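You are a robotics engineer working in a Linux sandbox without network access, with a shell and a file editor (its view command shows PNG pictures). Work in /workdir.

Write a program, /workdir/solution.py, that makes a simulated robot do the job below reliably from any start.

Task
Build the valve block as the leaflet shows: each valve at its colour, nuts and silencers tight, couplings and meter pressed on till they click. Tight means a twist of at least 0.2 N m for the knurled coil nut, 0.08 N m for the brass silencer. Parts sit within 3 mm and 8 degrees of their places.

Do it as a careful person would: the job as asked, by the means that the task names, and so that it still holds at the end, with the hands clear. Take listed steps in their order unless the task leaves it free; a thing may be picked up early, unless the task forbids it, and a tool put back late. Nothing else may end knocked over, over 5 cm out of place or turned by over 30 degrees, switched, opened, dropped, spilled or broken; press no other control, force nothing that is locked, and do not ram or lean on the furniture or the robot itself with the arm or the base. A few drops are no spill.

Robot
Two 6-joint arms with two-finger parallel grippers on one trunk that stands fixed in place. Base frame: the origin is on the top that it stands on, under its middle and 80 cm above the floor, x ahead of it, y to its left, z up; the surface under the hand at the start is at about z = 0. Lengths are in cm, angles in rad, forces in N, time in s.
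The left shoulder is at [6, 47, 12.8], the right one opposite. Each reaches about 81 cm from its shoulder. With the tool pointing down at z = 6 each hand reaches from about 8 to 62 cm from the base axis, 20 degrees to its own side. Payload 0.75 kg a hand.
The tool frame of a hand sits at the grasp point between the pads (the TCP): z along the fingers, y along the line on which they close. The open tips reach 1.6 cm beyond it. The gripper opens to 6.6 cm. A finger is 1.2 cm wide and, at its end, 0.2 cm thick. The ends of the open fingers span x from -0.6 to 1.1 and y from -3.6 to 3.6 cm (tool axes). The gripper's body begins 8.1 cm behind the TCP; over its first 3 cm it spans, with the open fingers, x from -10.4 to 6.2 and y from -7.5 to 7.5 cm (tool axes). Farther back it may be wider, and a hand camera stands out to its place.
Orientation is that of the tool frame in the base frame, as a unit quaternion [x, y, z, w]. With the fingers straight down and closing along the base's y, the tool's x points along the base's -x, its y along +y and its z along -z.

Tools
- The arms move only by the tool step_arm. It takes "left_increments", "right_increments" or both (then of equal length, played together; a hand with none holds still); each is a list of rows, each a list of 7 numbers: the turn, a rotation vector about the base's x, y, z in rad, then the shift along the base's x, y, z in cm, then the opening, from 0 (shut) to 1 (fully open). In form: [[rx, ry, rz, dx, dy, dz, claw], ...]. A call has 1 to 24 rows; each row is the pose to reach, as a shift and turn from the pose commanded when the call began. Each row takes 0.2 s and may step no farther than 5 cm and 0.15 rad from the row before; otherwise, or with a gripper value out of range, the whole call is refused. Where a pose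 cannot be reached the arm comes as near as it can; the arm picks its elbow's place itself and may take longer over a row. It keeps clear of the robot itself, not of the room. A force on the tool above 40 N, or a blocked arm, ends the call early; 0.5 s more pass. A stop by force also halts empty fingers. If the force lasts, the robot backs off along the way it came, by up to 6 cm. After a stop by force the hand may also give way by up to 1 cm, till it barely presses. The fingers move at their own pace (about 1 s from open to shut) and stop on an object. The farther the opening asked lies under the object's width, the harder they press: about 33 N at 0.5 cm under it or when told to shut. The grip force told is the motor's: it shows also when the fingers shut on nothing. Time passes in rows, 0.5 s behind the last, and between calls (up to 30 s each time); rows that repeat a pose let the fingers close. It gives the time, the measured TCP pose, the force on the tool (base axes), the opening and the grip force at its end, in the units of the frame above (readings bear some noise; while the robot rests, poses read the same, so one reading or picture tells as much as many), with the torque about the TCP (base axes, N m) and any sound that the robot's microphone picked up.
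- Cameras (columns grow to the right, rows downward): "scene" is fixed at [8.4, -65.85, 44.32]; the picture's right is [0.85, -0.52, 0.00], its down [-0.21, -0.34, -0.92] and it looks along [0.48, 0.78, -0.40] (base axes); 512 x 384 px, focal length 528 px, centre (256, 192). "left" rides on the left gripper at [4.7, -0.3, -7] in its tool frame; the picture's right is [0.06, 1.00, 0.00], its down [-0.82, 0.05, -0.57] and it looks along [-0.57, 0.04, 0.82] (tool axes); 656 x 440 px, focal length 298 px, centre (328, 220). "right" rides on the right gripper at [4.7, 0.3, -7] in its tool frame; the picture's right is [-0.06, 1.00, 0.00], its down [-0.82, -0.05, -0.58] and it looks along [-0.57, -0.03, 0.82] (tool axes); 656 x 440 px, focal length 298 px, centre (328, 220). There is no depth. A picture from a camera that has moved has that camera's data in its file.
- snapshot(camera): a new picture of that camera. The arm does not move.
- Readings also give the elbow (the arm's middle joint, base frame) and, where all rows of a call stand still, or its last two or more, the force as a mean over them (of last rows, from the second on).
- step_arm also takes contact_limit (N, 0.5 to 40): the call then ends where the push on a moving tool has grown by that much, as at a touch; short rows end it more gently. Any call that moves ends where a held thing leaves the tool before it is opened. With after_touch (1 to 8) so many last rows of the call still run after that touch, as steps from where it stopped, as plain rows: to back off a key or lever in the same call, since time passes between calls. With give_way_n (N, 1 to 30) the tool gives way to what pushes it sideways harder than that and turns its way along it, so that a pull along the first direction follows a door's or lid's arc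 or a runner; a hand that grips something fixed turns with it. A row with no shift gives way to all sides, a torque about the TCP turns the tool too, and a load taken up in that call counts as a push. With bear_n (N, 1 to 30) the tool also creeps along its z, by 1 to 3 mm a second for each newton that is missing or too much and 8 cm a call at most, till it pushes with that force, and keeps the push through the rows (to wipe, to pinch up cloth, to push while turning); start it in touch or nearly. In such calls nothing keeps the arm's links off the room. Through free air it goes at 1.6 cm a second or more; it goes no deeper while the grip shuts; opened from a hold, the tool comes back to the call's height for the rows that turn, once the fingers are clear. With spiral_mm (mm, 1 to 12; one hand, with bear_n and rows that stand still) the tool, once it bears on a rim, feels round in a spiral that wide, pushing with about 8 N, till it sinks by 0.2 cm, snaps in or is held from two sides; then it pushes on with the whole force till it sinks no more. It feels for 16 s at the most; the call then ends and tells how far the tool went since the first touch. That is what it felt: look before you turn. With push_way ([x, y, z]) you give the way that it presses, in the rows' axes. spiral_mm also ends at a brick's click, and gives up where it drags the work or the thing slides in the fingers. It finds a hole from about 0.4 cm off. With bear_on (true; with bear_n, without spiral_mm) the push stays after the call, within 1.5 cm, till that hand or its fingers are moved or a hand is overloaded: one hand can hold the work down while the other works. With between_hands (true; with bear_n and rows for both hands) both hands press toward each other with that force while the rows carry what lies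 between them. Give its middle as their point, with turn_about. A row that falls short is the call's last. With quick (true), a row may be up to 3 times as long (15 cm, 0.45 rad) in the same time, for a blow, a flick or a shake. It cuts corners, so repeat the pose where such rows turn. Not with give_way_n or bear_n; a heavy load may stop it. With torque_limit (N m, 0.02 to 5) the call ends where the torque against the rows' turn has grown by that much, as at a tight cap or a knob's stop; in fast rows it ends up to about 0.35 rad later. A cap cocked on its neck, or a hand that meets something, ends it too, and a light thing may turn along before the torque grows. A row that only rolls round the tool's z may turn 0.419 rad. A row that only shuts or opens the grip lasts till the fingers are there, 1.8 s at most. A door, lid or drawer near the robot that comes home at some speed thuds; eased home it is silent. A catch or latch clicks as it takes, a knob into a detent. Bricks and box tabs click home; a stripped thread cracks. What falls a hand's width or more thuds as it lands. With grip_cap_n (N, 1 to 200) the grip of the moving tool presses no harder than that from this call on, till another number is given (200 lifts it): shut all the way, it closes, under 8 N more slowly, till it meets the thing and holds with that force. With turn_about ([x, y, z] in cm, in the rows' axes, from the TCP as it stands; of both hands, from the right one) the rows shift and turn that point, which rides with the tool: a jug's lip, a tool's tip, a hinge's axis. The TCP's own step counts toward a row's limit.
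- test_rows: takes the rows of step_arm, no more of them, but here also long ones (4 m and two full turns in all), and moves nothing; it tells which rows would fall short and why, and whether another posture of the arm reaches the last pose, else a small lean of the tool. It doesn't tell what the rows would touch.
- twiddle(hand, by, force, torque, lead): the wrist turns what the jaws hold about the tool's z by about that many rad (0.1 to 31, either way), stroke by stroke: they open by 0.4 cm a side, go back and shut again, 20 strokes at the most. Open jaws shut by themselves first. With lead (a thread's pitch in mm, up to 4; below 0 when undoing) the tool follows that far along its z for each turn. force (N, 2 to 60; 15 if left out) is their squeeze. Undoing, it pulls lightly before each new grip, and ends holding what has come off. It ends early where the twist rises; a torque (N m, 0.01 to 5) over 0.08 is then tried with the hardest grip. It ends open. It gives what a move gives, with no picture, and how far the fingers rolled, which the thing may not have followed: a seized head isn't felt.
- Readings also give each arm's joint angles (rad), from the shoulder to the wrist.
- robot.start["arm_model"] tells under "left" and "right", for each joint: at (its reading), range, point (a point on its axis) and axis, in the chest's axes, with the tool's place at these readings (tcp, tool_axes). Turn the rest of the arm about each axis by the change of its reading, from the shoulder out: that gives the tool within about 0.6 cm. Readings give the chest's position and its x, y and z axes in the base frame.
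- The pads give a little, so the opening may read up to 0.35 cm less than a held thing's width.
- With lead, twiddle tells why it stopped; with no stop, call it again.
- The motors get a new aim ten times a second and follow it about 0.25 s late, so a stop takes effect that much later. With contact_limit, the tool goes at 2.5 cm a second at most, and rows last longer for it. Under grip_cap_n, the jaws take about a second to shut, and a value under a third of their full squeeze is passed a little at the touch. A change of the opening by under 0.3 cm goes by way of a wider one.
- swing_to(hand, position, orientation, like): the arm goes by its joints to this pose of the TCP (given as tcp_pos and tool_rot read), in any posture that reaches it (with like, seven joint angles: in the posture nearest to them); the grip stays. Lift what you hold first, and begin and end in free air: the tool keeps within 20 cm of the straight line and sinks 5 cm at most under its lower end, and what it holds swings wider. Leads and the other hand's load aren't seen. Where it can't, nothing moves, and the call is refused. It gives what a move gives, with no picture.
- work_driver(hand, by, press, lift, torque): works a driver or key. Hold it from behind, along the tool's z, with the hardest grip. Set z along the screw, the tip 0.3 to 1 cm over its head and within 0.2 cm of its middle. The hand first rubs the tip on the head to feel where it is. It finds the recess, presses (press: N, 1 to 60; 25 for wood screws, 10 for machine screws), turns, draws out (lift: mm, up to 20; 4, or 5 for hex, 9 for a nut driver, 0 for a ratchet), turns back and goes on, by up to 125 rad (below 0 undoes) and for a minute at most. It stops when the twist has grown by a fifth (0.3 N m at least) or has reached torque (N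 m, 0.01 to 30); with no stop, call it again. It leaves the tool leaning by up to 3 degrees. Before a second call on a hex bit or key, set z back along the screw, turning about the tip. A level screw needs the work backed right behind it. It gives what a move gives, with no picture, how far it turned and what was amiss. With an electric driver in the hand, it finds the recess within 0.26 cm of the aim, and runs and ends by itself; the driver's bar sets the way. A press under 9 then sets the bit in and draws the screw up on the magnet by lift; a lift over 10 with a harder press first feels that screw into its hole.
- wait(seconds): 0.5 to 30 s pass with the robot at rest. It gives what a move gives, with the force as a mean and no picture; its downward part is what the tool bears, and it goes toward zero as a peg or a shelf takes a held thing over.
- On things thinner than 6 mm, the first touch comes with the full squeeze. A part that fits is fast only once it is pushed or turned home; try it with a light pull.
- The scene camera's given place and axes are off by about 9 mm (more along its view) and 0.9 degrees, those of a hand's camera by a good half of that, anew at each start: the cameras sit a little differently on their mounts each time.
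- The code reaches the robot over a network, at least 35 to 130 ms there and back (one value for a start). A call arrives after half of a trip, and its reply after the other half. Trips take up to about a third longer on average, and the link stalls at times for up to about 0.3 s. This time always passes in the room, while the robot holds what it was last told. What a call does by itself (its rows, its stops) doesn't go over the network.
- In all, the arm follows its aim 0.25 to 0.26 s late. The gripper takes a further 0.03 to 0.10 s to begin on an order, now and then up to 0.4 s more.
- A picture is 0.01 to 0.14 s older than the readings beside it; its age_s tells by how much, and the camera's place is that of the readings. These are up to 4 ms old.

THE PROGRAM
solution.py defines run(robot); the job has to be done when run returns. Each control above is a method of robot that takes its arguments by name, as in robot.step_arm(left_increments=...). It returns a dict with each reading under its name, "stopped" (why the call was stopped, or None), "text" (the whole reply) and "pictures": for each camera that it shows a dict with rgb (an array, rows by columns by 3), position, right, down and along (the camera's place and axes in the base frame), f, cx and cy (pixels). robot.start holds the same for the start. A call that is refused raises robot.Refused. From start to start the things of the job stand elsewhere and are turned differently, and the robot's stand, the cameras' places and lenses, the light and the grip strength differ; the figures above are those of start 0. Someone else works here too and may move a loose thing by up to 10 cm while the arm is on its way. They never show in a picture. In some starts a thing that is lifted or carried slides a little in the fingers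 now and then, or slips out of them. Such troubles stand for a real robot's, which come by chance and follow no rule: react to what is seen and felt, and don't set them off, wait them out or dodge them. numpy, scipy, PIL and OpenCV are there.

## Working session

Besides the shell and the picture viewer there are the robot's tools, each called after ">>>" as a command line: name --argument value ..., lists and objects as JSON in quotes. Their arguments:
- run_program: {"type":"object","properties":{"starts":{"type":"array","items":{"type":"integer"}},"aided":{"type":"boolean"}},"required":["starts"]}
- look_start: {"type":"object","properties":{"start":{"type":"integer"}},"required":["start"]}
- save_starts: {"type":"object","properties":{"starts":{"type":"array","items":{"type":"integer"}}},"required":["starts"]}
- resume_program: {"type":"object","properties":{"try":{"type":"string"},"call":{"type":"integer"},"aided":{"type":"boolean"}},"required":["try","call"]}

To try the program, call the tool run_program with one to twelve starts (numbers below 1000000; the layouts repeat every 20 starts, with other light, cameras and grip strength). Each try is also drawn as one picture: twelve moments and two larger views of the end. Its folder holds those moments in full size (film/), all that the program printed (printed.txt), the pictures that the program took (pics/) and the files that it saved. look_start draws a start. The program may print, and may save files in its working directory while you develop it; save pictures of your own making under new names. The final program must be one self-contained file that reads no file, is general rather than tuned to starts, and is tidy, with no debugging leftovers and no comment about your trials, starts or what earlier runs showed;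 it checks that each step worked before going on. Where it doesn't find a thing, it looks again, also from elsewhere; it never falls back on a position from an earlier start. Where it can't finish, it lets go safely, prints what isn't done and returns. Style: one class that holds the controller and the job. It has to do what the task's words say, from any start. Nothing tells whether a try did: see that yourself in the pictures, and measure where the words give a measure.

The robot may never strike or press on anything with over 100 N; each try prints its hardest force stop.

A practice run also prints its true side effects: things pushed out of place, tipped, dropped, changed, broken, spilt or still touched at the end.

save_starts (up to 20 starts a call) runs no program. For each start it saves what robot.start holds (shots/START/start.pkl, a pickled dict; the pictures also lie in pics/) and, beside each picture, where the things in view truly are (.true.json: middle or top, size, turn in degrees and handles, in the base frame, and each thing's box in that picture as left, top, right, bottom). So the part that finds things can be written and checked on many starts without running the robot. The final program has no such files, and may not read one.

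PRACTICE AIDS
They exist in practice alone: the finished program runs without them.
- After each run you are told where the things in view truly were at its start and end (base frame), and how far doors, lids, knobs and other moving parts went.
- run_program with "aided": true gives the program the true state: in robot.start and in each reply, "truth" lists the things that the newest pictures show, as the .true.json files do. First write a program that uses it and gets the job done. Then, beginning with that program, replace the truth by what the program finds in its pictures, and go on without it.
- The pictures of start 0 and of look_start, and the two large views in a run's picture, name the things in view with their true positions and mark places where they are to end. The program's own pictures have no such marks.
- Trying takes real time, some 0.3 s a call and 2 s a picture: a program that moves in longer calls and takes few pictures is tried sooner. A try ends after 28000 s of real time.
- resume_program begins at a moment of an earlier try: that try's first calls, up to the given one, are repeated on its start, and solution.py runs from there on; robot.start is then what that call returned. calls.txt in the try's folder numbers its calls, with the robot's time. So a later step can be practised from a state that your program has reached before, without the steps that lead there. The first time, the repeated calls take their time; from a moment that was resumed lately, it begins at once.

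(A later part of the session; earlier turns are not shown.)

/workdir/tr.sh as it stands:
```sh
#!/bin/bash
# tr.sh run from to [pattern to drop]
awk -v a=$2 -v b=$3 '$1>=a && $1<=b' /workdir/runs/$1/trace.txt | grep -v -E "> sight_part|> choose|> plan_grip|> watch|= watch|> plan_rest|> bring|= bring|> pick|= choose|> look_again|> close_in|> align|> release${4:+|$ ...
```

```bash
cd /workdir; ./tr.sh 017_start211 57 75 | cut -c1-220; grep -h -B2 -A1 "spiral_mm" runs/017_start2{11,16,06}/trace.txt | grep -E "held|spiral" | sed -E 's/ +/ /g; s/stopped in row 2 \((left|right) hand\)//; s/; the commanded pose is now the measured one//; s/drift[^T]*//; s/the (left|right) tool went since the first touch//' | cut -c1-210
```

```text
 57 81.4 step r 1 <2.58 -28.59 0.43 y16 t0.6> F [6.9, 4.6, -0.4] Mz -0.08 w 3.6 q6 0.33/0.34 
 58 81.4 note close 0.84 <2.18 -28.70 -2.20 y-0 t1.3>
 59 82.8 step r 1 <2.56 -28.60 0.46 y16 t0.8> F [5.0, 1.9, 0.5] Mz -0.04 w 1.48 q6 0.33/0.34 
 59 82.8 = close_in {kind=coupling pose=<0.44 0.00 2.70 y15 t0.0> width=1.48} 
 60 84.6 step r 6 <2.31 -28.82 4.83 y16 t0.5> F [0.4, 0.8, -5.3] Mz 0.01 w 1.48 q6 0.33/0.34 
 60 84.6 = pick (right, True) 
 60 84.6 > start_on_peg right coupling@(-4.6, 6.0, 0.3)
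 61 88.2 step r 14 <-4.31 6.32 10.52 y0 t0.8> F [-3.7, -14.6, -4.4] Mz 0.03 w 1.48 q6 1.34/1.34 
 62 88.2 held <0.44 0.01 2.70 y15 t0.0> part at <-4.67 6.26 7.75 y-15 t0.9> drift [ 0.06 -0.03 -0.06] TRUE [20.4, 1.3, 13.6] y-38.0 t1 foot 7.80
 63 89.8 step r 3 <-4.24 6.15 5.78 y-0 t0.2> F [3.5, 9.6, 2.1] Mz 0.03 w 1.48 q6 1.34/1.34 
 64 90.8 step r 2 <-4.20 5.98 4.20 y-0 t0.5> F [0.5, 2.2, 3.0] Mz -0.02 w 1.48 q6 1.34/1.33 
 65 91.6 step r 1 <-4.23 6.00 3.97 y0 t0.4> F [3.5, 13.7, 1.5] Mz 0.0 w 1.48 q6 1.33/1.32 
 66 92.4 step r 1 <-4.24 5.98 3.98 y0 t0.4> F [0.2, 4.0, -4.0] Mz 0.06 w 1.48 q6 1.33/1.33 
 67 93.3 step r 1 <-4.11 5.94 4.20 y-0 t0.2> F [3.3, 8.1, -2.9] Mz -0.04 w 1.48 q6 1.33/1.33 
 68 93.3 held <0.44 0.01 2.70 y15 t0.0> part at <-4.51 5.96 1.54 y-15 t0.3> drift [0.03 0.02 0.04] TRUE [20.6, 0.9, 7.3] y-38.0 t2 foot 1.50
 69 99.2 step r 2 {'bear_n': 6, 'spiral_mm': 4} <-3.75 6.01 3.44 y-1 t1.6> F [1.6, 4.7, 2.8] Mz 0.03 w 1.43 q6 1.35/1.35 row 2 : it sank and bears again, or is held from two sides
 70 99.2 held <0.32 0.01 2.70 y15 t0.0> part at <-3.99 6.03 0.76 y-16 t1.5> drift [ 0.04 -0.05 0.02] TRUE [20.8, 1.0, 6.7] y-27.0 t19 foot 0.60
 71 101.1 step r 4 {'contact_limit': 11} <-3.73 5.99 3.49 y-1 t1.6> F [0.8, 4.6, 2.3] Mz 0.02 w 1.43 q6 1.35/1.35 row 4 : the force on the tool changed by as much as was asked
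 72 102.3 step r 3 <-3.73 5.96 3.86 y-1 t1.3> F [-0.4, -2.0, -3.9] Mz -0.02 w 1.41 q6 1.35/1.35 
 73 103.4 step r 2 <-4.37 5.86 5.93 y0 t0.8> F [-0.8, -2.0, -4.9] Mz -0.02 w 1.41 q6 1.33/1.33 
 74 104.4 step r 2 <-4.25 6.24 5.30 y0 t0.2> F [0.7, 2.8, 3.1] Mz 0.0 w 1.41 q6 1.33/1.33 
 75 105.2 step r 1 <-4.33 5.99 4.48 y0 t0.2> F [1.1, 4.4, 3.6] Mz 0.01 w 1.41 q6 1.33/1.33 
 68 93.3 held <0.44 0.01 2.70 y15 t0.0> part at <-4.51 5.96 1.54 y-15 t0.3> TRUE [20.6, 0.9, 7.3] y-38.0 t2 foot 1.50
 69 99.2 step r 2 {'bear_n': 6, 'spiral_mm': 4} <-3.75 6.01 3.44 y-1 t1.6> F [1.6, 4.7, 2.8] Mz 0.03 w 1.43 q6 1.35/1.35 : it sank and bears again, or is held from two sides [': [0.22, -0.21, -0.71]']
 80 108.5 held <0.87 -0.01 2.61 y15 t15.8> part at <-4.56 5.94 1.57 y-15 t0.3> TRUE [20.4, 0.9, 7.5] y-24.0 t4 foot 1.60
 81 121.2 step r 2 {'bear_n': 6, 'spiral_mm': 6} <-4.35 6.01 3.29 y0 t17.0> F [1.1, 4.7, 2.4] Mz -0.08 w 1.41 q6 1.55/1.55 : it sank and bears again, or is held from two sides [': [0.03, -0.14, -0.73]']
 100 145.6 held <0.29 0.02 3.16 y15 t0.0> part at <-4.50 -6.04 1.87 y-15 t0.2> TRUE [20.8, -10.8, 7.6] y-112.0 t1 foot 1.70
 101 153.7 step r 2 {'bear_n': 6, 'spiral_mm': 4} <-4.48 -5.91 3.94 y-1 t0.3> F [-0.5, -1.3, -0.2] Mz 0.03 w 1.41 q6 1.27/1.27 : it sank and bears again, or is held from two sides [': [-0.27, 0.09, -0.77]']
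 120 176.9 held <0.34 0.02 2.45 y15 t0.0> part at <-4.55 0.04 1.70 y-15 t0.1> TRUE [20.7, -4.6, 7.4] y-112.0 t0 foot 1.60
 121 183.1 step r 2 {'bear_n': 6, 'spiral_mm': 4} <-4.30 -0.00 3.31 y-0 t0.9> F [-1.3, -3.0, -0.7] Mz 0.02 w 1.41 q6 1.30/1.30 : it sank and bears again, or is held from two sides [': [-0.07, -0.04, -0.69]']
 143 212.4 held <0.27 -0.00 3.24 y-15 t0.0> part at <-1.51 11.74 1.85 y-0 t0.4> 
 144 215.6 step l 2 {'bear_n': 6, 'spiral_mm': 4} <-1.30 11.68 3.37 y-15 t0.5> F [2.3, -4.4, 3.0] Mz 0.03 w 3.81 q6 0.86/0.86 : it sank and bears again, or is held from two sides [': [0.0, 0.0, -0.08]', 'heard:
 177 259.9 held <0.05 -0.01 2.79 y21 t0.0> part at <1.16 -11.76 1.27 y-21 t0.1> TRUE [26.2, -16.3, 7.3] y-112.0 t0 foot 1.30
 178 278.0 step r 2 {'bear_n': 6, 'spiral_mm': 3} <1.14 -11.77 3.15 y1 t0.8> F [7.7, 11.7, 6.9] Mz -0.01 w 1.43 q6 1.03/1.04 [': [-0.02, 0.01, -0.06]']
 97 129.9 held <0.25 0.05 2.80 y-15 t0.5> part at <-4.60 6.08 1.76 y15 t0.1> TRUE [30.4, 6.0, 7.7] y71.0 t1 foot 1.90
 98 139.5 step l 2 {'bear_n': 6, 'spiral_mm': 4} <-4.38 6.10 3.37 y0 t2.2> F [-3.3, 5.1, -1.4] Mz -0.03 w 1.41 q6 1.02/1.02 : it sank and bears again, or is held from two sides [': [-0.28, 0.42, -0.73]']
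 118 165.0 held <0.41 -0.00 2.66 y15 t1.3> part at <-4.59 -6.06 1.74 y-15 t0.8> TRUE [30.4, -6.1, 7.6] y-109.0 t1 foot 1.80
 119 173.2 step r 2 {'bear_n': 6, 'spiral_mm': 4} <-4.13 -6.00 2.96 y-0 t0.7> F [-3.8, -6.0, -4.6] Mz -0.03 w 1.41 q6 1.03/1.03 : it sank and bears again, or is held from two sides [': [0.01, -0.01, -0.52]', 'h
 138 195.1 held <0.32 0.04 2.46 y15 t0.0> part at <-4.64 -0.01 2.00 y-15 t0.4> TRUE [30.5, -0.1, 7.8] y-21.0 t0 foot 2.00
 139 202.1 step r 2 {'bear_n': 6, 'spiral_mm': 4} <-4.37 0.02 2.86 y-0 t1.5> F [-4.0, -5.9, -3.2] Mz -0.04 w 1.41 q6 1.10/1.10 : it sank and bears again, or is held from two sides [': [0.04, 0.06, -0.39]', 'hea
 157 225.8 held <0.31 0.01 3.16 y-0 t0.0> part at <-1.55 11.72 1.74 y-0 t0.1> 
 158 229.1 step l 2 {'bear_n': 6, 'spiral_mm': 4} <-1.21 11.76 3.36 y0 t0.3> F [3.4, -5.8, 4.7] Mz -0.03 w 3.8 q6 0.89/0.89 : it sank and bears again, or is held from two sides [': [0.03, 0.02, -0.08]', 'heard:
 186 259.2 held <-0.11 -0.01 2.60 y-72 t3.9> part at <-4.13 -11.77 1.14 y73 t0.3> TRUE [28.2, -17.6, 3.8] y-24.0 t0 foot -2.20
 187 277.4 step r 2 {'bear_n': 6, 'spiral_mm': 3} <-4.58 -11.90 3.04 y1 t5.2> F [-0.5, 1.2, 6.8] Mz -0.01 w 1.37 q6 1.00/1.02 [': [-0.17, -0.23, -0.5]']
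 69 100.5 held <0.19 0.00 3.38 y0 t0.5> part at <-1.53 11.80 1.71 y-0 t0.2> 
 70 105.0 step l 2 {'bear_n': 6, 'spiral_mm': 4} <-1.31 11.78 3.34 y-0 t0.4> F [7.1, -10.7, 7.6] Mz -0.06 w 3.78 q6 1.04/1.04 : it sank and bears again, or is held from two sides [': [0.06, -0.02, -0.17]', 'hea
 98 134.3 held <0.36 0.01 2.70 y15 t0.0> part at <-4.62 6.03 1.87 y-15 t0.1> TRUE [30.5, -4.0, 7.7] y-107.0 t1 foot 1.90
 99 142.4 step r 2 {'bear_n': 6, 'spiral_mm': 4} <-4.28 5.87 3.49 y-0 t2.6> F [-2.1, -5.4, -3.1] Mz -0.02 w 1.4 q6 1.05/1.05 : it sank and bears again, or is held from two sides [': [-0.12, -0.28, -0.73]']
 120 168.2 held <-0.02 -0.01 2.87 y-33 t0.0> part at <1.08 -11.78 1.23 y33 t0.2> TRUE [32.5, -29.5, 3.8] y-90.0 t0 foot -2.20
 121 174.5 step r 2 {'bear_n': 6, 'spiral_mm': 3} <0.94 -11.89 3.31 y-0 t1.8> F [-0.3, -0.5, 1.5] Mz 0.04 w 1.4 q6 0.71/0.71 : it sank and bears again, or is held from two sides [': [-0.23, -0.21, -0.59]']
```

```bash
cd /workdir; for r in 200 201 202 203 210 213; do awk '/> start_on_peg.*nut/{f=1} /= start_on_peg/{if(f)print; f=0} f' runs/017_start$r/trace.txt | grep -B2 -A2 "spiral_mm" | grep -E "held|spiral|= start" | sed -E 's/ +/ /g; s/stopped in row 2 \((left|right) hand\)//; s/; the commanded pose is now the measured one//; s/drift[^T]*//; s/the (left|right) tool went since the first touch//; s/held <[^>]*>//' | cut -c1-210; done; ./tr.sh 017_start200 145 175 | cut -c1-150
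```

```text
 156 207.8  part at <-0.07 6.09 7.69 y15 t0.3> TRUE [34.8, 11.1, 13.0] y45.0 t2 foot 7.70
 157 226.1 step l 2 {'bear_n': 6, 'spiral_mm': 3} <0.07 6.06 8.38 y0 t2.2> F [-1.1, -0.6, 11.9] Mz -0.04 w 2.42 q6 0.88/0.87 [': [0.08, 0.03, -0.16]']
 158 226.1  part at <0.10 5.99 6.43 y15 t1.4> TRUE [35.0, 11.0, 11.8] y45.0 t0 foot 6.50
 156 214.2  part at <0.08 -0.04 6.82 y-15 t0.3> TRUE [35.0, 0.0, 12.2] y-103.0 t1 foot 6.90
 157 232.2 step r 2 {'bear_n': 6, 'spiral_mm': 3} <0.01 -0.13 8.41 y1 t1.5> F [-0.9, -5.0, 11.6] Mz 0.0 w 2.41 q6 1.03/1.04 [': [0.01, -0.14, -0.24]']
 158 232.2  part at <0.12 -0.02 6.40 y-14 t1.1> TRUE [35.0, -0.1, 11.8] y-104.0 t0 foot 6.50
 217 291.7  part at <-0.01 -0.09 7.31 y-15 t0.0> TRUE [35.0, -5.1, 12.6] y169.0 t1 foot 7.40
 218 309.9 step r 2 {'bear_n': 6, 'spiral_mm': 3} <-0.21 0.10 8.43 y-1 t2.2> F [10.4, 10.7, 9.3] Mz 0.0 w 2.42 q6 0.98/0.95 [': [-0.05, 0.09, -0.19]']
 219 309.9  part at <0.04 0.02 6.44 y-16 t0.8> TRUE [35.0, -5.0, 11.8] y166.0 t0 foot 6.50
 204 287.5  part at <0.05 -5.94 7.38 y15 t0.1> TRUE [35.2, 4.0, 12.5] y168.0 t0 foot 7.20
 205 305.8 step l 2 {'bear_n': 6, 'spiral_mm': 3} <-0.13 -5.67 8.30 y-0 t1.1> F [-5.1, 6.1, 4.1] Mz -0.01 w 2.43 q6 0.96/0.96 [': [-0.08, 0.24, -0.17]']
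 206 305.8  part at <0.06 -6.00 6.49 y15 t1.2> TRUE [34.9, 4.2, 11.8] y165.0 t0 foot 6.50
 206 285.1  part at <0.04 -5.96 7.64 y-15 t0.4> TRUE [34.9, -16.0, 13.0] y168.0 t1 foot 7.70
 207 303.9 step r 2 {'bear_n': 6, 'spiral_mm': 3} <-0.05 -6.06 8.34 y1 t3.4> F [1.5, 9.6, 7.1] Mz 0.02 w 2.44 q6 0.74/0.76 [': [0.0, -0.03, -0.14]']
 208 303.9  part at <0.10 -5.95 6.43 y-14 t3.2> TRUE [35.0, -16.0, 11.8] y167.0 t0 foot 6.50
 164 255.1  part at <-0.02 6.02 7.56 y15 t0.2> TRUE [29.9, 6.0, 12.9] y134.0 t0 foot 7.70
 165 273.6 step l 2 {'bear_n': 6, 'spiral_mm': 3} <-0.12 6.20 8.33 y-3 t0.7> F [-3.5, 1.5, 3.7] Mz 0.02 w 2.41 q6 1.00/1.05 [': [0.04, 0.18, -0.11]', 'stops so far: 1, the hardest at 44 N']
 166 273.6  part at <0.07 5.98 6.41 y12 t0.7> TRUE [30.0, 6.1, 11.8] y132.0 t0 foot 6.50
 145 197.6 step l 4 <-8.51 -5.56 -0.48 y-16 t0.3> F [1.1, -1.3, 2.9] Mz 0.04 w 4.58 q6 0.85/0.85 
 146 198.3 step l 1 <-8.47 -5.62 -0.56 y-16 t0.2> F [0.4, -1.9, -3.6] Mz -0.01 w 4.58 q6 0.85/0.85 
 147 199.1 step l 1 <-8.46 -5.60 -0.46 y-16 t0.2> F [-1.6, 1.2, -4.1] Mz -0.07 w 4.58 q6 0.86/0.85 
 148 199.9 step l 1 <-8.44 -5.60 -0.34 y-16 t0.2> F [-0.4, 1.9, -3.3] Mz -0.04 w 4.58 q6 0.85/0.85 
 149 199.9 note close 0.71 <-8.49 -5.66 -2.20 y0 t2.4>
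 150 201.1 step l 1 <-8.39 -5.68 -0.30 y-16 t0.4> F [4.3, -9.9, -0.1] Mz -0.02 w 2.42 q6 0.85/0.85 
 150 201.1 = close_in {kind=nut pose=<0.01 0.00 1.86 y-15 t0.0> width=2.42} 
 151 203.0 step l 6 <-8.43 -5.60 3.80 y-16 t0.3> F [0.6, -2.3, -5.1] Mz 0.01 w 2.42 q6 0.85/0.85 
 151 203.0 = pick (left, True) 
 151 203.0 > start_on_peg left nut@(0, 6.0, 5.8)
 152 205.2 step l 8 <0.30 5.80 11.16 y0 t0.2> F [7.6, -11.4, 0.8] Mz -0.01 w 2.42 q6 0.86/0.86 
 153 205.2 held <-0.02 0.01 2.05 y-15 t1.2> part at <0.53 5.71 9.13 y15 t1.1> drift [ 0.2 -0.1 0.01] TRUE [35.4, 10.8, 14.5] y44.0 t0 foot 9.20
 154 206.5 step l 2 <-0.10 6.01 11.03 y-0 t1.2> F [8.9, -11.1, 1.2] Mz -0.01 w 2.42 q6 0.87/0.87 
 155 207.8 step l 3 <-0.11 6.07 9.71 y0 t1.5> F [0.6, -1.5, 3.9] Mz -0.02 w 2.42 q6 0.88/0.87 
 156 207.8 held <-0.02 0.01 2.05 y-15 t1.2> part at <-0.07 6.09 7.69 y15 t0.3> drift [-0.03 0.01 0.03] TRUE [34.8, 11.1, 13.0] y45.0 t2 foot 7.70
 157 226.1 step l 2 {'bear_n': 6, 'spiral_mm': 3} <0.07 6.06 8.38 y0 t2.2> F [-1.1, -0.6, 11.9] Mz -0.04 w 2.42 q6 0.88/0.87 ['the left tool went sinc
 158 226.1 held <-0.02 0.01 1.90 y-15 t1.2> part at <0.10 5.99 6.43 y15 t1.4> drift [-0.06 -0.04 -0.05] TRUE [35.0, 11.0, 11.8] y45.0 t0 foot 6.50
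 158 226.1 = start_on_peg True 
 158 226.1 > screw_home left nut@(0, 6.0, 5.8)
 159 229.6 step l 13 {'torque_limit': 0.15000000000000002} <0.03 5.89 8.14 y147 t1.6> F [-3.3, 2.7, 5.7] Mz -0.01 w 2.42 q6 -2.85/-2.85 
 159 229.6 > wind_back left nut@(0, 6.0, 5.8) 6.36
 160 230.6 step l 1 <0.07 5.95 7.81 y146 t1.3> F [-2.0, 1.5, 1.6] Mz 0.0 w 4.02 q6 -2.86/-2.85 
 161 233.9 step l 14 <-0.03 6.13 7.48 y113 t0.9> F [-2.1, 1.8, 0.3] Mz 0.02 w 4.02 q6 2.83/2.85 
 161 233.9 > regrip left nut@(0, 6.0, 5.8) <0.00 6.00 6.36 y0 t0.0> 1.97
 162 234.7 step l 1 <-0.02 6.35 8.00 y113 t0.3> F [-4.9, 6.2, -2.3] Mz -0.04 w 4.02 q6 2.83/2.84 
 163 235.5 step l 1 <-0.00 6.22 7.41 y113 t1.1> F [-5.9, 7.8, -2.3] Mz -0.01 w 4.02 q6 2.83/2.84 
 164 236.3 step l 1 <0.07 6.13 7.54 y113 t1.0> F [-1.8, 1.6, -3.9] Mz -0.04 w 4.02 q6 2.83/2.84 
 165 237.1 step l 1 <-0.06 6.00 7.88 y113 t0.8> F [3.8, -4.6, -3.5] Mz 0.01 w 4.02 q6 2.83/2.84 
 166 237.1 note close 0.77 <-0.02 6.00 6.36 y1 t3.3>
 167 238.0 step l 1 <-0.10 6.00 8.28 y113 t0.3> F [1.2, -1.2, -5.5] Mz 0.01 w 4.02 q6 2.83/2.84 
 168 238.0 note close 0.75 <-0.02 6.00 6.36 y4 t3.3>
 169 239.2 step l 1 <-0.03 5.99 8.43 y113 t0.1> F [5.8, -6.5, -1.0] Mz 0.02 w 2.43 q6 2.83/2.84 
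 169 239.2 = close_in {kind=nut pose=<0.09 0.00 1.92 y113 t0.0> width=2.43} 
 170 243.6 step l 19 {'torque_limit': 0.15000000000000002} <-0.25 6.00 8.38 y147 t0.6> F [0.3, -1.1, 0.6] Mz 0.01 w 2.43 q6 -2.85/-2.85 
 170 243.6 > wind_back left nut@(0, 6.0, 5.8) 6.24
 171 244.6 step l 1 <-0.22 5.95 8.41 y147 t0.6> F [1.9, -3.0, -2.8] Mz 0.03 w 4.03 q6 -2.85/-2.85 
 172 248.0 step l 14 <-0.09 5.78 8.78 y113 t0.4> F [-1.6, 0.8, -2.9] Mz -0.07 w 4.03 q6 2.83/2.85 
 172 248.0 > regrip left nut@(0, 6.0, 5.8) <0.00 6.00 6.24 y0 t0.0> 1.97
 173 248.9 step l 1 <0.11 5.94 8.53 y113 t0.6> F [0.7, -1.5, 3.4] Mz -0.03 w 4.03 q6 2.83/2.84 
 174 249.7 step l 1 <0.09 6.06 8.33 y113 t0.2> F [-1.2, 2.2, 0.6] Mz -0.04 w 4.03 q6 2.83/2.84 
 175 249.7 note close 0.73 <-0.24 6.07 6.25 y0 t3.2>
```

```bash
cd /workdir; ls; wc -l src/*.py; cat mk.sh; cat dev/wrap.py
```

```text
__pycache__
dev
mk.sh
pics
runs
shots
solution.py
src
start0
tools
tr.sh
   69 src/a_geo.py
  168 src/b_fit.py
   62 src/c_arm.py
  140 src/d_models.py
  220 src/e_find.py
  366 src/f_job.py
  250 src/g_stock.py
  356 src/h_work.py
 1631 total
#!/bin/bash
# usage: mk.sh [resume.pkl] [stop_at]
cd /workdir
{ cat src/*.py
  echo; echo "RESUME = $( [ -n "$1" ] && [ "$1" != - ] && echo "'/workdir/runs/$1.pkl'" || echo None )"
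  echo "STOP_AT = ${2:-2400}"; echo "JOBS = ${JOBS:-dict()}"
  echo "TRACED = 'calibrate take_stock search choose look_again sight_part plan_grip plan_rest close_in pick watch release put_down refind_manifold align start_on_peg slide_home press_home regrip wind_back tighten screw_home inspect return_to bring fill let_go park'.split()"
  cat dev/wrap.py; } > solution.py
python -c "import ast;ast.parse(open('/workdir/solution.py').read())"


# ================================================================ development wrapper
import pickle, time, traceback, os
np.set_printoptions(precision=2, suppress=True, linewidth=220)
ALL_KINDS = {k.name: k for k in [GASKET, *VALVES.values(), COIL, NUT, COUPLING, SILENCER, METER]}
class Pk(pickle.Pickler):
    def persistent_id(p, o):
        if isinstance(o, SimpleNamespace) and any(o is k for k in ALL_KINDS.values()): return ('kind', o.name)
        if isinstance(o, Shape): return ('shape', tuple(o))
        if isinstance(o, Seat): return ('seat', o.kind.name, o.place)
class Up(pickle.Unpickler):
    def persistent_load(p, i):
        return ALL_KINDS[i[1]] if i[0] == 'kind' else Shape(*i[1]) if i[0] == 'shape' else next(s for s in SEATS if s.kind.name == i[1] and s.place == i[2])
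class Proxy:
    def __init__(p, robot): p.robot = robot; p.start = robot.start; p.Refused = robot.Refused; p.n = 0; p.last = robot.start; p.t = 0
    def __getattr__(p, name):
        def f(**k):
            p.n += 1
            if p.t > STOP_AT + 150: raise SystemExit
            r = getattr(p.robot, name)(**k); p.last = r; p.t = r.get('t', p.t); return r
        return f
def brief(o):
    if isinstance(o, np.ndarray):
        if o.shape == (4, 4):
            f = o @ pose((0, np.pi, 0)) if o[2, 2] < -.5 else o
            return f"<{o[0,3]:.2f} {o[1,3]:.2f} {o[2,3]:.2f} y{yaw_of(f)/DEG:.0f} t{tilt_of(f)/DEG:.1f}>"
        return str(o) if o.size < 7 else f'arr{o.shape}'
    if isinstance(o, Seat): return f'{o.kind.name}@{o.place}'
    if isinstance(o, (float, np.floating)): return f'{o:.2f}'
    if isinstance(o, (tuple, list)): return '(' + ', '.join(map(brief, o[:6])) + (')' if len(o) < 7 else f', ..{len(o)})')
    if isinstance(o, SimpleNamespace):
        if hasattr(o, 'name'): return o.name
        if hasattr(o, 'image'): return f'view{getattr(o, "n", "")}'
        return '{' + ' '.join(f'{k}={brief(v)}' for k, v in vars(o).items() if k not in ('edges', 'information')) + '}'
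    return str(o)
class Dev(ValveBlockJob):
    def __init__(s, robot, resume=None):
        s.out = open('trace.txt', 'w', buffering=1); s.depth = 0; s.log = []; s.stack = []; robot = Proxy(robot)
        super().__init__(robot) if not resume else None
        s.summary = []; job = JOBS.get(int(os.getcwd().split('start')[-1]))
        if job and not resume: s.seats = [SEATS[i] for i in job]
        if resume:
            d = Up(open(resume, 'rb')).load(); robot.n = d.pop('n'); vars(s).update(d); s.robot = robot; s.resumed = True
    def say(s, *a): print(f'{s.robot.n:4d} {s.robot.t:6.1f} ' + ' ' * s.depth + ' '.join(map(str, a)), file=s.out)
    def note(s, *a): s.say('  note', *map(brief, a))
    def checkpoint(s, name):
        d = {k: v for k, v in vars(s).items() if k not in ('robot', 'out', 'log', 'depth', 'stack')}
        d['reply'] = {k: v for k, v in s.reply.items() if k != 'pictures'}; d['n'] = s.robot.n
        Pk(open(name + '.pkl', 'wb')).dump(d); s.say('CHECKPOINT', name, s.robot.n)
    def calibrate(s):
        return [] if getattr(s, 'resumed', False) else super().calibrate()
    def take_stock(s, views):
        if not views: return
        seats = s.seats
        if not s.summary and not s.loose: s.seats = list(SEATS)
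        super().take_stock(views); s.seats = seats
        for p in s.loose: s.say('   stock', p.kind.name, brief(s.base @ p.place), brief(p.merit), p.level)
    def fill(s, seat):
        s.checkpoint(f'c{SEATS.index(seat)}'); s.save()
        if s.robot.t > STOP_AT: return False
        t, n = s.robot.t, s.robot.n
        ok = super().fill(seat)
        s.summary.append(f"{seat.kind.name[:3]}{s.robot.t - t:.0f}{'' if ok else 'FAIL'}")
        return True
    def step(s, hand, rows, **o):
        try: return super().step(hand, rows, **o)
        finally:
            r = s.reply; n = hand.name
            extra = [l for l in r['text'].split('\n') if not l.startswith(('left', 'right', 'chest', 't:', 'stopped'))]
            s.say('step', n[0], len(rows), o or '', brief(s.tool(hand)), 'F', r[n + '_ft_force'], 'Mz', r[n + '_moment'][2], 'w', r[n + '_grip_width'], 'q6 %.2f/%.2f' % (hand.angles[5], hand.aim[5]), r['stopped'] or '', extra or '')
    def look(s, hand):
        v = super().look(hand); v.n = s.robot.n
        T = s.robot.last.get('truth')
        s.log.append(dict(n=v.n, hand=hand.name, focal=v.focal, centre=v.centre, angles=v.angles, width=v.width, tool=v.tool, camera=v.camera, eye=hand.camera, white=hand.white, base=s.base.copy(), truth=T, tag='/'.join(s.stack[-2:]), left=len(s.seats), held=hand.held and (hand.held.kind.name, hand.held.pose)))
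        return v
    def watch(s, hand, search=False):
        b = s.base.copy(); t = s.tool(hand); r = super().watch(hand, search); P = s.held_pose(hand)
        s.say('  held', brief(hand.held.pose), 'part at', brief(P), 'drift', (s.tool(hand) - t)[:3, 3], s.true(hand.held.kind, P)); return r
    def true(s, kind, P):
        c = apply(inv(s.base) @ P, kind.middle); key = {'nut': 'nut', 'coil': 'solenoid coil'}.get(kind.name, kind.name)
        T = [t for t in s.robot.last.get('truth') or [] if key in t['name']]
        if not T: return ''
        t = min(T, key=lambda t: norm(t['centre'] - c)); return f"TRUE {t['centre']} y{t['yaw']} t{t['tilt']} foot {t['foot_top_z'][0] - 4.5:.2f}"
    def missing(s, kind): return max(0, super().missing(kind))
    def choose(s, seat):
        part = super().choose(seat)
        return min((p for p in s.loose if p.kind is seat.kind), key=lambda p: (p.stands, p is not part)) if JOBS and not any(p.merit == 1 for p in s.loose if p.kind is seat.kind) else part
    def save(s):
        pickle.dump(dict(views=s.log, start={k: v for k, v in s.robot.start.items() if k != 'pictures'}), open('views.pkl', 'wb'))
def traced(name):
    inner = getattr(Dev, name)
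    def f(s, *a, **k):
        s.say('>', name, *map(brief, a)); s.depth += 1; s.stack.append(name); t = time.process_time()
        try:
            r = inner(s, *a, **k); t = time.process_time() - t
            if r is not None: s.say('=', name, brief(r), f'[{t:.1f}s]' if t > 1 else '')
            return r
        except Exception as e: s.say('!', name, repr(e)); raise
        finally: s.depth -= 1; s.stack.pop()
    setattr(Dev, name, f)
for _n in TRACED:
    if hasattr(Dev, _n): traced(_n)
def run(robot):
    s = Dev(robot, RESUME)
    import builtins, resource
    def quiet(*a):
        s.say('PRINT', *a)
        if not str(a[0]).endswith('fitted'): builtins.print(f'{s.robot.n}', *a)
    globals()['print'] = lambda *a, **k: builtins.print(*a, **k) if k else quiet(*a)
    try: s.run()
    except SystemExit: builtins.print('CUT OFF')
    except Exception: traceback.print_exc(); s.say(traceback.format_exc())
    finally: s.save(); builtins.print(' '.join(s.summary), 'cpu', round(time.process_time()), 'MB', resource.getrusage(0).ru_maxrss // 1024)
```

```bash
cd /workdir; cat src/h_work.py
```

```text
    # ------------------------------------------------------------ taking and putting down

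    def close_in(self, hand, kind, frame, level, grip, width):
        """Centres the open fingers on a part by eye, shuts them and checks the hold."""
        tool = frame @ grip
        for last in (False, False, True):
            self.settle(hand, tool)
            view = self.look(hand)
            for starts in (np.zeros((1, 3)), np.vstack([np.zeros(3), ring(0.6, 0, corners=6)])):
                found = max((fit_resting(view, kind, at(*start) @ frame @ at(yaw=spin * DEG), level, (14, 8, 4, 3, 2))
                             for start in starts for spin in kind.spins), key=lambda found: found.score)
                if found.score > 0.55:
                    break
            self.note("close", found.score, found.pose)
            if found.score < 0.33:
                raise Setback("it isn't between the fingers")
            middle = apply(found.pose, kind.middle)
            turn = 0 if kind.round else twist(frame, found.pose)[2]
            shift = at(*middle, turn) @ at(*-apply(frame, kind.middle))
            frame, tool = shift @ frame, shift @ tool
            miss = twist(np.eye(4), inv(view.tool) @ tool)
            if last or np.all(np.abs(miss[2:]) < [5 * DEG, 0.16 if kind.torque else 0.3, 0.35, 0.25]):
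                break
        if np.any(np.abs(miss[3:]) > [0.6, 0.9, 0.5]):
            raise Setback("the fingers don't get round it")
        self.set_fingers(hand, 0)
        if not -0.5 < self.width(hand) - width < 0.3:
            self.set_fingers(hand, width + 2)
            raise Setback("the fingers didn't get hold of it")
        spin = twist(np.eye(4), inv(frame) @ found.pose)[2] if len(kind.spins) > 1 else 0
        return SimpleNamespace(kind=kind, pose=at(miss[3], 0, miss[5]) @ inv(grip) @ at(yaw=spin), width=self.width(hand))

    def pick(self, seat):
        """Picks up a part for a seat. Gives the hand, and whether the part can go straight there."""
        self.base[2, 3] = inv(self.bench)[2, 3]
        part = self.choose(seat)
        for looks in range(4):
            plan = self.plan_grip(part, seat)
            hand, frame = plan.hand, self.base @ part.place
            standoff = frame @ plan.grip @ at(z=-STANDOFF)
            way = twist(self.tool(hand), standoff)
            hand.opening = plan.opening
            if looks and norm(way[3:]) < 2.5 and norm(way[:3]) < 20 * DEG:
                break
            self.travel(hand, standoff)
            if looks < 3:
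                self.look_again(hand, part)
        tool = frame @ plan.grip
        self.move(hand, self.reading_for(hand, tool @ at(z=-2.6)), pace=1.5)
        self.settle(hand, tool @ at(z=-2.6), 0.25, 0.5, 2)
        self.move(hand, self.reading_for(hand, tool), pace=1)
        self.failed_grips.append(inv(self.base) @ tool)
        hand.held = self.close_in(hand, part.kind, frame, part.level, plan.grip, plan.width)
        self.loose = [other for other in self.loose if other is not part]
        self.failed_grips.pop()
        self.lift(hand, 4.5)
        return hand, plan.direct

    def check_hold(self, hand, view):
        """Sees whether the held part has slid across the pads, along the fingers, or turned between them."""
        kind, held, fixed = hand.held.kind, hand.held.pose, 0.002
        spin = 0.02 if not kind.round or len(kind.spins) > 1 else fixed / 4
        sight, axes = [(view, inv(hand.camera), view.hidden)], pose(held[:3, :3].T, kind.middle)
        guesses = [(0.0, fixed / 4, 0.3, fixed, 0), (0.03, fixed / 4, fixed, 0.3, 0), (0.03, fixed / 4, fixed, 0.3, 0.45),
                   (0.08, 0.1, 0.3, 0.3, 0.2)]
        fits = [(doubt, fit(sight, kind.model, held, [fixed / 4, turn, spin, across, 0.1, along], (14, 8, 4, 3, 2),
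                            raised(held, start), axes)) for doubt, turn, across, along, start in guesses]
        if norm(twist(held, fits[-1][1].pose)[:3]) < 3 * DEG:
            fits.pop()
        _, found = max(fits, key=lambda option: option[1].score - option[0])
        if found.score > 0.35:
            hand.held.pose = found.pose

    def watch(self, hand, search=False):
        """Measures the held part and the manifold in one picture; gives that, and whether it showed the manifold."""
        view = self.look(hand)
        self.check_hold(hand, view)
        view.hidden = view.hidden | silhouette(view, hand.held.kind.model, inv(hand.camera) @ hand.held.pose, 4)
        return view, self.follow_manifold(view, search)

    def release(self, hand, height=STANDOFF):
        hand.held = None
        self.set_fingers(hand, self.width(hand) + 1.5, rows=3)
        self.lift(hand, height)

    def put_down(self, hand, seat):
        """Puts the held part on a free spot, for the other hand or for a better grip."""
        kind = hand.held.kind
        for _ in range(4):
            frame = self.plan_rest(hand, seat)
            level = foot_of(kind, frame)
            self.travel(hand, self.drawn_in(hand, raised(frame @ inv(hand.held.pose) @ at(-2), 7)))
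            spot = SimpleNamespace(kind=kind, place=inv(self.base) @ frame, level=level, stands=True, merit=1)
            view, _ = self.watch(hand)
            if norm((self.base @ spot.place - frame)[:2, 3]) > 1.5:
                continue
            area = np.vstack([ring(radius, level, *frame[:2, 3]) for radius in np.linspace(0.3, kind.width / 2 + 0.3, 5)])
            pixels = in_sight(view, area[outside(BLOCK, area) > 0.8])
            if len(pixels) < 10 or likeness(view, "bench", pixels[None]).mean() > 0.8:
                break
            self.ruled_out.append(spot)
        else:
            raise Setback("there is no free spot for it")
        turn = pose(frame[:3, :3])
        tool = at(*frame[:2, 3]) @ turn @ inv(hand.held.pose)
        tool = raised(tool, level + 0.08 - self.lowest(hand, tool))
        self.move(hand, self.reading_for(hand, raised(tool, 3.5)), self.reading_for(hand, raised(tool, 1.3)), pace=2)
        self.settle(hand, raised(tool, 1.3), 0.2, 0.4, 2)
        self.move(hand, self.reading_for(hand, tool), pace=0.6)
        if self.tool(hand)[2, 3] > tool[2, 3] + 0.2:
            self.settle(hand, tool, 0.5, 0.2, 1)
        spot.stands = tilt_of(frame) < 60 * DEG
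        spot.place = inv(self.base) @ (at(*frame[:2, 3], level, yaw_of(frame)) if spot.stands else frame)
        self.loose.append(spot)
        self.release(hand)

    # ------------------------------------------------------------ fitting

    def held_pose(self, hand):
        return self.tool(hand) @ hand.held.pose

    def refind_manifold(self, hand):
        """Looks for the manifold from farther off, as it has been moved."""
        for stance in ((0, 15, 0, 30), (-50, 15, 0, 32), (0, 25, -20, 36)):
            view = self.view_of(hand, (-2, 0, 0), *stance)
            if self.follow_manifold(view, search=True):
                return
        raise Setback("the manifold isn't in sight")

    def align(self, hand, goal):
        """Brings the held part to a pose over the manifold, by eye."""
        for _ in range(4):
            self.settle(hand, goal @ inv(hand.held.pose), 0.1, 0.25, 3)
            self.watch(hand)
            if norm((self.held_pose(hand) - goal)[:2, 3]) < 0.12:
                return

    def start_on_peg(self, hand, seat):
        """Carries the held part to its peg and feels it on; tells whether that worked."""
        self.clicked, self.at_seat = False, True
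        for _ in range(3):
            goal = self.plan_seating(hand, seat, inv(hand.held.pose))[1]
            if goal is None:
                return False
            hover = raised(goal, seat.peg + 0.4 - seat.place[2])
            self.travel(hand, self.overhead(hand, hover @ inv(hand.held.pose)))
            before = self.tool(hand)
            if not self.watch(hand, search=True)[1]:
                self.refind_manifold(hand)
            elif norm((self.tool(hand) - before)[:3, 3]) < 1.5:
                break
        for spiral in (3, 5, 5) if seat.kind.torque else (4, 6, 6):
            if hand.held.pose[2, 2] > -np.cos(6 * DEG):
                return False
            tool = hover @ inv(hand.held.pose)
            self.move(hand, self.reading_for(hand, self.drawn_in(hand, raised(tool, 1.5))), pace=2.5)
            self.move(hand, self.reading_for(hand, raised(tool, 0.2)), pace=1)
            self.align(hand, hover)
            if not (seat.kind.torque or seat.kind.clicks):
                self.move(hand, self.reading_for(hand, raised(hover, -1.05) @ inv(hand.held.pose)), pace=0.4)
            if self.held_pose(hand)[2, 3] > seat.peg - 0.3:
                self.bear(hand, 6, np.zeros((2, 6)), spiral_mm=spiral)
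            self.watch(hand)
            foot = self.held_pose(hand)[:3, 3]
            if self.clicked or foot[2] < seat.peg - 0.22 and norm(foot[:2] - seat.place[:2]) < 0.45:
                return True
            if not self.move(hand, self.shouldered(hand, hand.angles, 1.2), pace=0.4, contact_limit=11) and seat.kind.torque:
                return True
            self.lift(hand, max(0.5, seat.peg + 0.6 - self.held_pose(hand)[2, 3]))
        return False

    def slide_home(self, hand, seat):
        """Slides the held part down its stud, and wiggles it over the dowel where it catches."""
        low = max(seat.place[2] + 0.1, DOWEL_TOP - 0.55)
        for stop in [DOWEL_TOP + 0.4] * 2 * (low < DOWEL_TOP) + [low] * 2:
            frame = self.held_pose(hand)
            if frame[2, 3] > stop + 0.25:
                tool = at(*seat.place[:2], 0, 0 if seat.kind.keyed else yaw_of(frame)) @ inv(hand.held.pose)
                heights = np.linspace(frame[2, 3], stop, 2 + int((frame[2, 3] - stop) / 1.8))[1:]
                self.move(hand, *(self.reading_for(hand, raised(tool, height)) for height in heights), pace=0.7,
                          contact_limit=20)
                self.watch(hand)
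        for wiggle in (3, 7):
            frame = self.held_pose(hand)
            if frame[2, 3] < low + 0.3:
                break
            turns = wiggle * DEG * np.sin(np.arange(12) * np.pi / 5) * (np.arange(12) < 10)
            self.bear(hand, 5, np.outer(turns - seat.kind.keyed * yaw_of(frame), np.eye(6)[2]))
            self.watch(hand)
        return True

    def press_home(self, hand, seat):
        """Presses the held part on, ever harder, till it clicks."""
        for force in (10, 13, 16):
            if not self.clicked:
                self.bear(hand, force)
        return self.clicked

    def regrip(self, hand, seat, frame):
        """Takes hold of a part that is on its peg, from above it."""
        kind, tool = seat.kind, self.tool(hand)
        grip = self.grip_on(kind, np.arctan2(-tool[0, 1], tool[1, 1]) - yaw_of(frame) if kind.round else 0)
        grip = raised(grip, max(0, 0.15 - kind.tips))
        height = tool[2, 3] - (frame @ grip)[2, 3]
        if height > 3.2:
            self.move(hand, self.reading_for(hand, raised(frame @ grip, 2.2)), pace=2)
        if height > 1.2:
            self.settle(hand, raised(frame @ grip, 1.8), 0.25, 0.5, 3)
            self.move(hand, self.reading_for(hand, frame @ grip), pace=1)
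        hand.held = self.close_in(hand, kind, frame, frame[2, 3], grip, kind.width)

    def follow_peg(self, hand, seat):
        """Shifts the job's frame to where the held part shows its peg to be."""
        self.base = at(*seat.place[:2] - self.held_pose(hand)[:2, 3]) @ self.base

    def wind_back(self, hand, seat, height):
        """Lets go of a threaded part, rolls the wrist back and takes hold again."""
        self.follow_peg(hand, seat)
        hand.held = None
        self.set_fingers(hand, seat.kind.width + 1.4)
        if seat.place[2] < 1:
            self.lift(hand, 2.5)
        self.roll(hand, -STROKE - self.rolled(hand), 0.41)
        self.regrip(hand, seat, at(*seat.place[:2], height))

    def tighten(self, hand, needed):
        """Turns on in small steps while the torque grows; tells whether the part is tight then."""
        torques = []
        while len(torques) < 8 and self.rolled(hand) < STROKE + 0.05:
            self.roll(hand, 0.04 + 0.25 * needed, 0.05, still=3)
            torques.append(self.twisting(hand) - IDLE_TORQUE)
            if len(torques) > 1 and (np.mean(torques[-2:]) > needed + 0.03 or max(torques[-2:]) < 0.025):
                break
        return len(torques) > 1 and np.mean(torques[-3 if len(torques) == 8 else -2:]) > needed

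    def screw_home(self, hand, seat):
        """Screws the held part down stroke by stroke; tells whether it is tight."""
        kind = seat.kind
        height = np.clip(self.held_pose(hand)[2, 3], seat.place[2], seat.peg - 0.44)
        for _ in range(12):
            start = self.rolled(hand)
            pace = 0.3 if height > seat.place[2] + 0.2 else 0.2
            for _ in range(4):
                if self.roll(hand, STROKE - self.rolled(hand), pace, torque_limit=0.04 + 0.55 * kind.torque):
                    break
                if self.tighten(hand, kind.torque):
                    self.follow_peg(hand, seat)
                    return True
                if self.rolled(hand) > STROKE - 0.5:
                    break
            height = max(seat.place[2], height - kind.pitch * (self.rolled(hand) - start) / (2 * np.pi))
            self.wind_back(hand, seat, height)
        return False

    def inspect(self, hand, seat):
        """From above a seat, the pose in which a part sits on its peg; None where there is none."""
        kind, view = seat.kind, self.look(hand)
        clear, hidden = view.hidden, silhouette(view, kind.model, inv(view.camera) @ at(*seat.place), 6)
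        view.hidden = clear | hidden
        self.follow_manifold(view)
        spin = 0.05 if not kind.round or len(kind.spins) > 1 else 0.0005
        heights = np.arange(seat.place[2], seat.peg - 0.2, 0.5)
        screens = [shape for shape in self.scene[1:] if shape.planes is not None
                   and norm((shape.points.mean(0) - seat.place)[:2]) < 7 and shape.points[:, 2].max() > seat.place[2] + 0.1]
        guesses = [at(*seat.place[:2], height, turn * DEG) for height in heights for turn in kind.spins]
        fits = [fit([(view, inv(view.camera), clear)], kind.model + placed(screens, inv(guess), 0), guess,
                    [0.002, 0.002, spin, 0.006, 0.006, 0.3], (6, 4, 2)) for guess in guesses]
        found = max(fits, key=lambda found: found.score - 0.01 * found.pose[2, 3])
        self.note("inspect", found.score, found.pose)
        return found.pose if found.score > 0.33 and found.pose[2, 3] > seat.place[2] - 0.45 else None

    def return_to(self, seat):
        """Takes an empty hand over a seat. Gives the hand and the pose of the part on the peg, if there is one."""
        hand = self.hands_for(seat)[0]
        spins = [0, np.pi / 2, -np.pi / 2] if seat.kind is METER else [0]
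        grip = min((self.grip_on(seat.kind, spin) for spin in spins), key=lambda grip: self.plan_seating(hand, seat, grip)[0])
        goal = self.plan_seating(hand, seat, grip)[1]
        if goal is None:
            raise Setback("no hand reaches the seat")
        hand.opening = min(seat.kind.width + 1.4, FULL_OPENING)
        self.travel(hand, self.overhead(hand, goal @ grip))
        if not self.follow_manifold(self.look(hand), search=True):
            self.refind_manifold(hand)
        self.travel(hand, self.overhead(hand, goal @ grip))
        return hand, self.inspect(hand, seat)

    def bring(self, seat):
        """Gets a loose part onto a seat's peg, putting it down on the way as often as need be."""
        for _ in range(7):
            hand, direct = self.pick(seat)
            if direct and self.start_on_peg(hand, seat):
                return hand
            self.put_down(hand, seat)
        raise Setback("it doesn't go on")

    @staticmethod
    def is_home(seat, frame):
        return frame[2, 3] < seat.place[2] + 0.27 and (seat.kind.round or abs(yaw_of(frame)) < 7 * DEG)

    def fill(self, seat):
        """Fits the part of one seat and checks it; tells whether that was done."""
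        kind = seat.kind
        drive_home = self.screw_home if kind.torque else self.press_home if kind.clicks else self.slide_home
        self.at_seat, self.failed_grips, fast = False, [], False
        for _ in range(9):
            on_peg = False
            try:
                hand, frame = self.return_to(seat) if self.at_seat else (None, None)
                if frame is None:
                    self.at_seat = fast = False
                    hand = self.bring(seat)
                if not (fast and self.is_home(seat, frame)):
                    on_peg = True
                    if not hand.held:
                        self.regrip(hand, seat, frame)
                    fast = drive_home(hand, seat)
                    self.release(hand)
                    frame = self.inspect(hand, seat)
                if frame is None:
                    raise Setback("it isn't to be seen on its peg")
                if not (fast and self.is_home(seat, frame)):
                    raise Setback("it isn't home")
                self.scene = self.scene + placed(kind.model, at(*seat.place, yaw_of(frame)), 0.5)
                return True
            except (Setback, self.robot.Refused) as trouble:
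                print(f"{kind.name}: {trouble}")
                self.let_go(seat, on_peg)
        return False

    def let_go(self, seat, on_peg):
        """Frees the hands after a setback; a part that is being carried is put down first."""
        for hand in self.hands:
            if hand.held and not on_peg:
                with suppress(Setback, self.robot.Refused):
                    self.put_down(hand, seat)
            if not hand.parked:
                with suppress(Setback, self.robot.Refused):
                    self.release(hand)

    def run(self):
        try:
            self.take_stock(self.calibrate())
            while self.seats and self.fill(self.seats[0]):
                print(f"{self.seats.pop(0).kind.name} fitted")
        except (Setback, self.robot.Refused) as trouble:
            print(trouble)
        for hand in self.hands:
            with suppress(Setback, self.robot.Refused):
                if not hand.parked:
                    self.park(hand)
        print("Not done: " + ", ".join(seat.kind.name for seat in self.seats) if self.seats else "The valve block is built.")


def run(robot):
    ValveBlockJob(robot).run()
```

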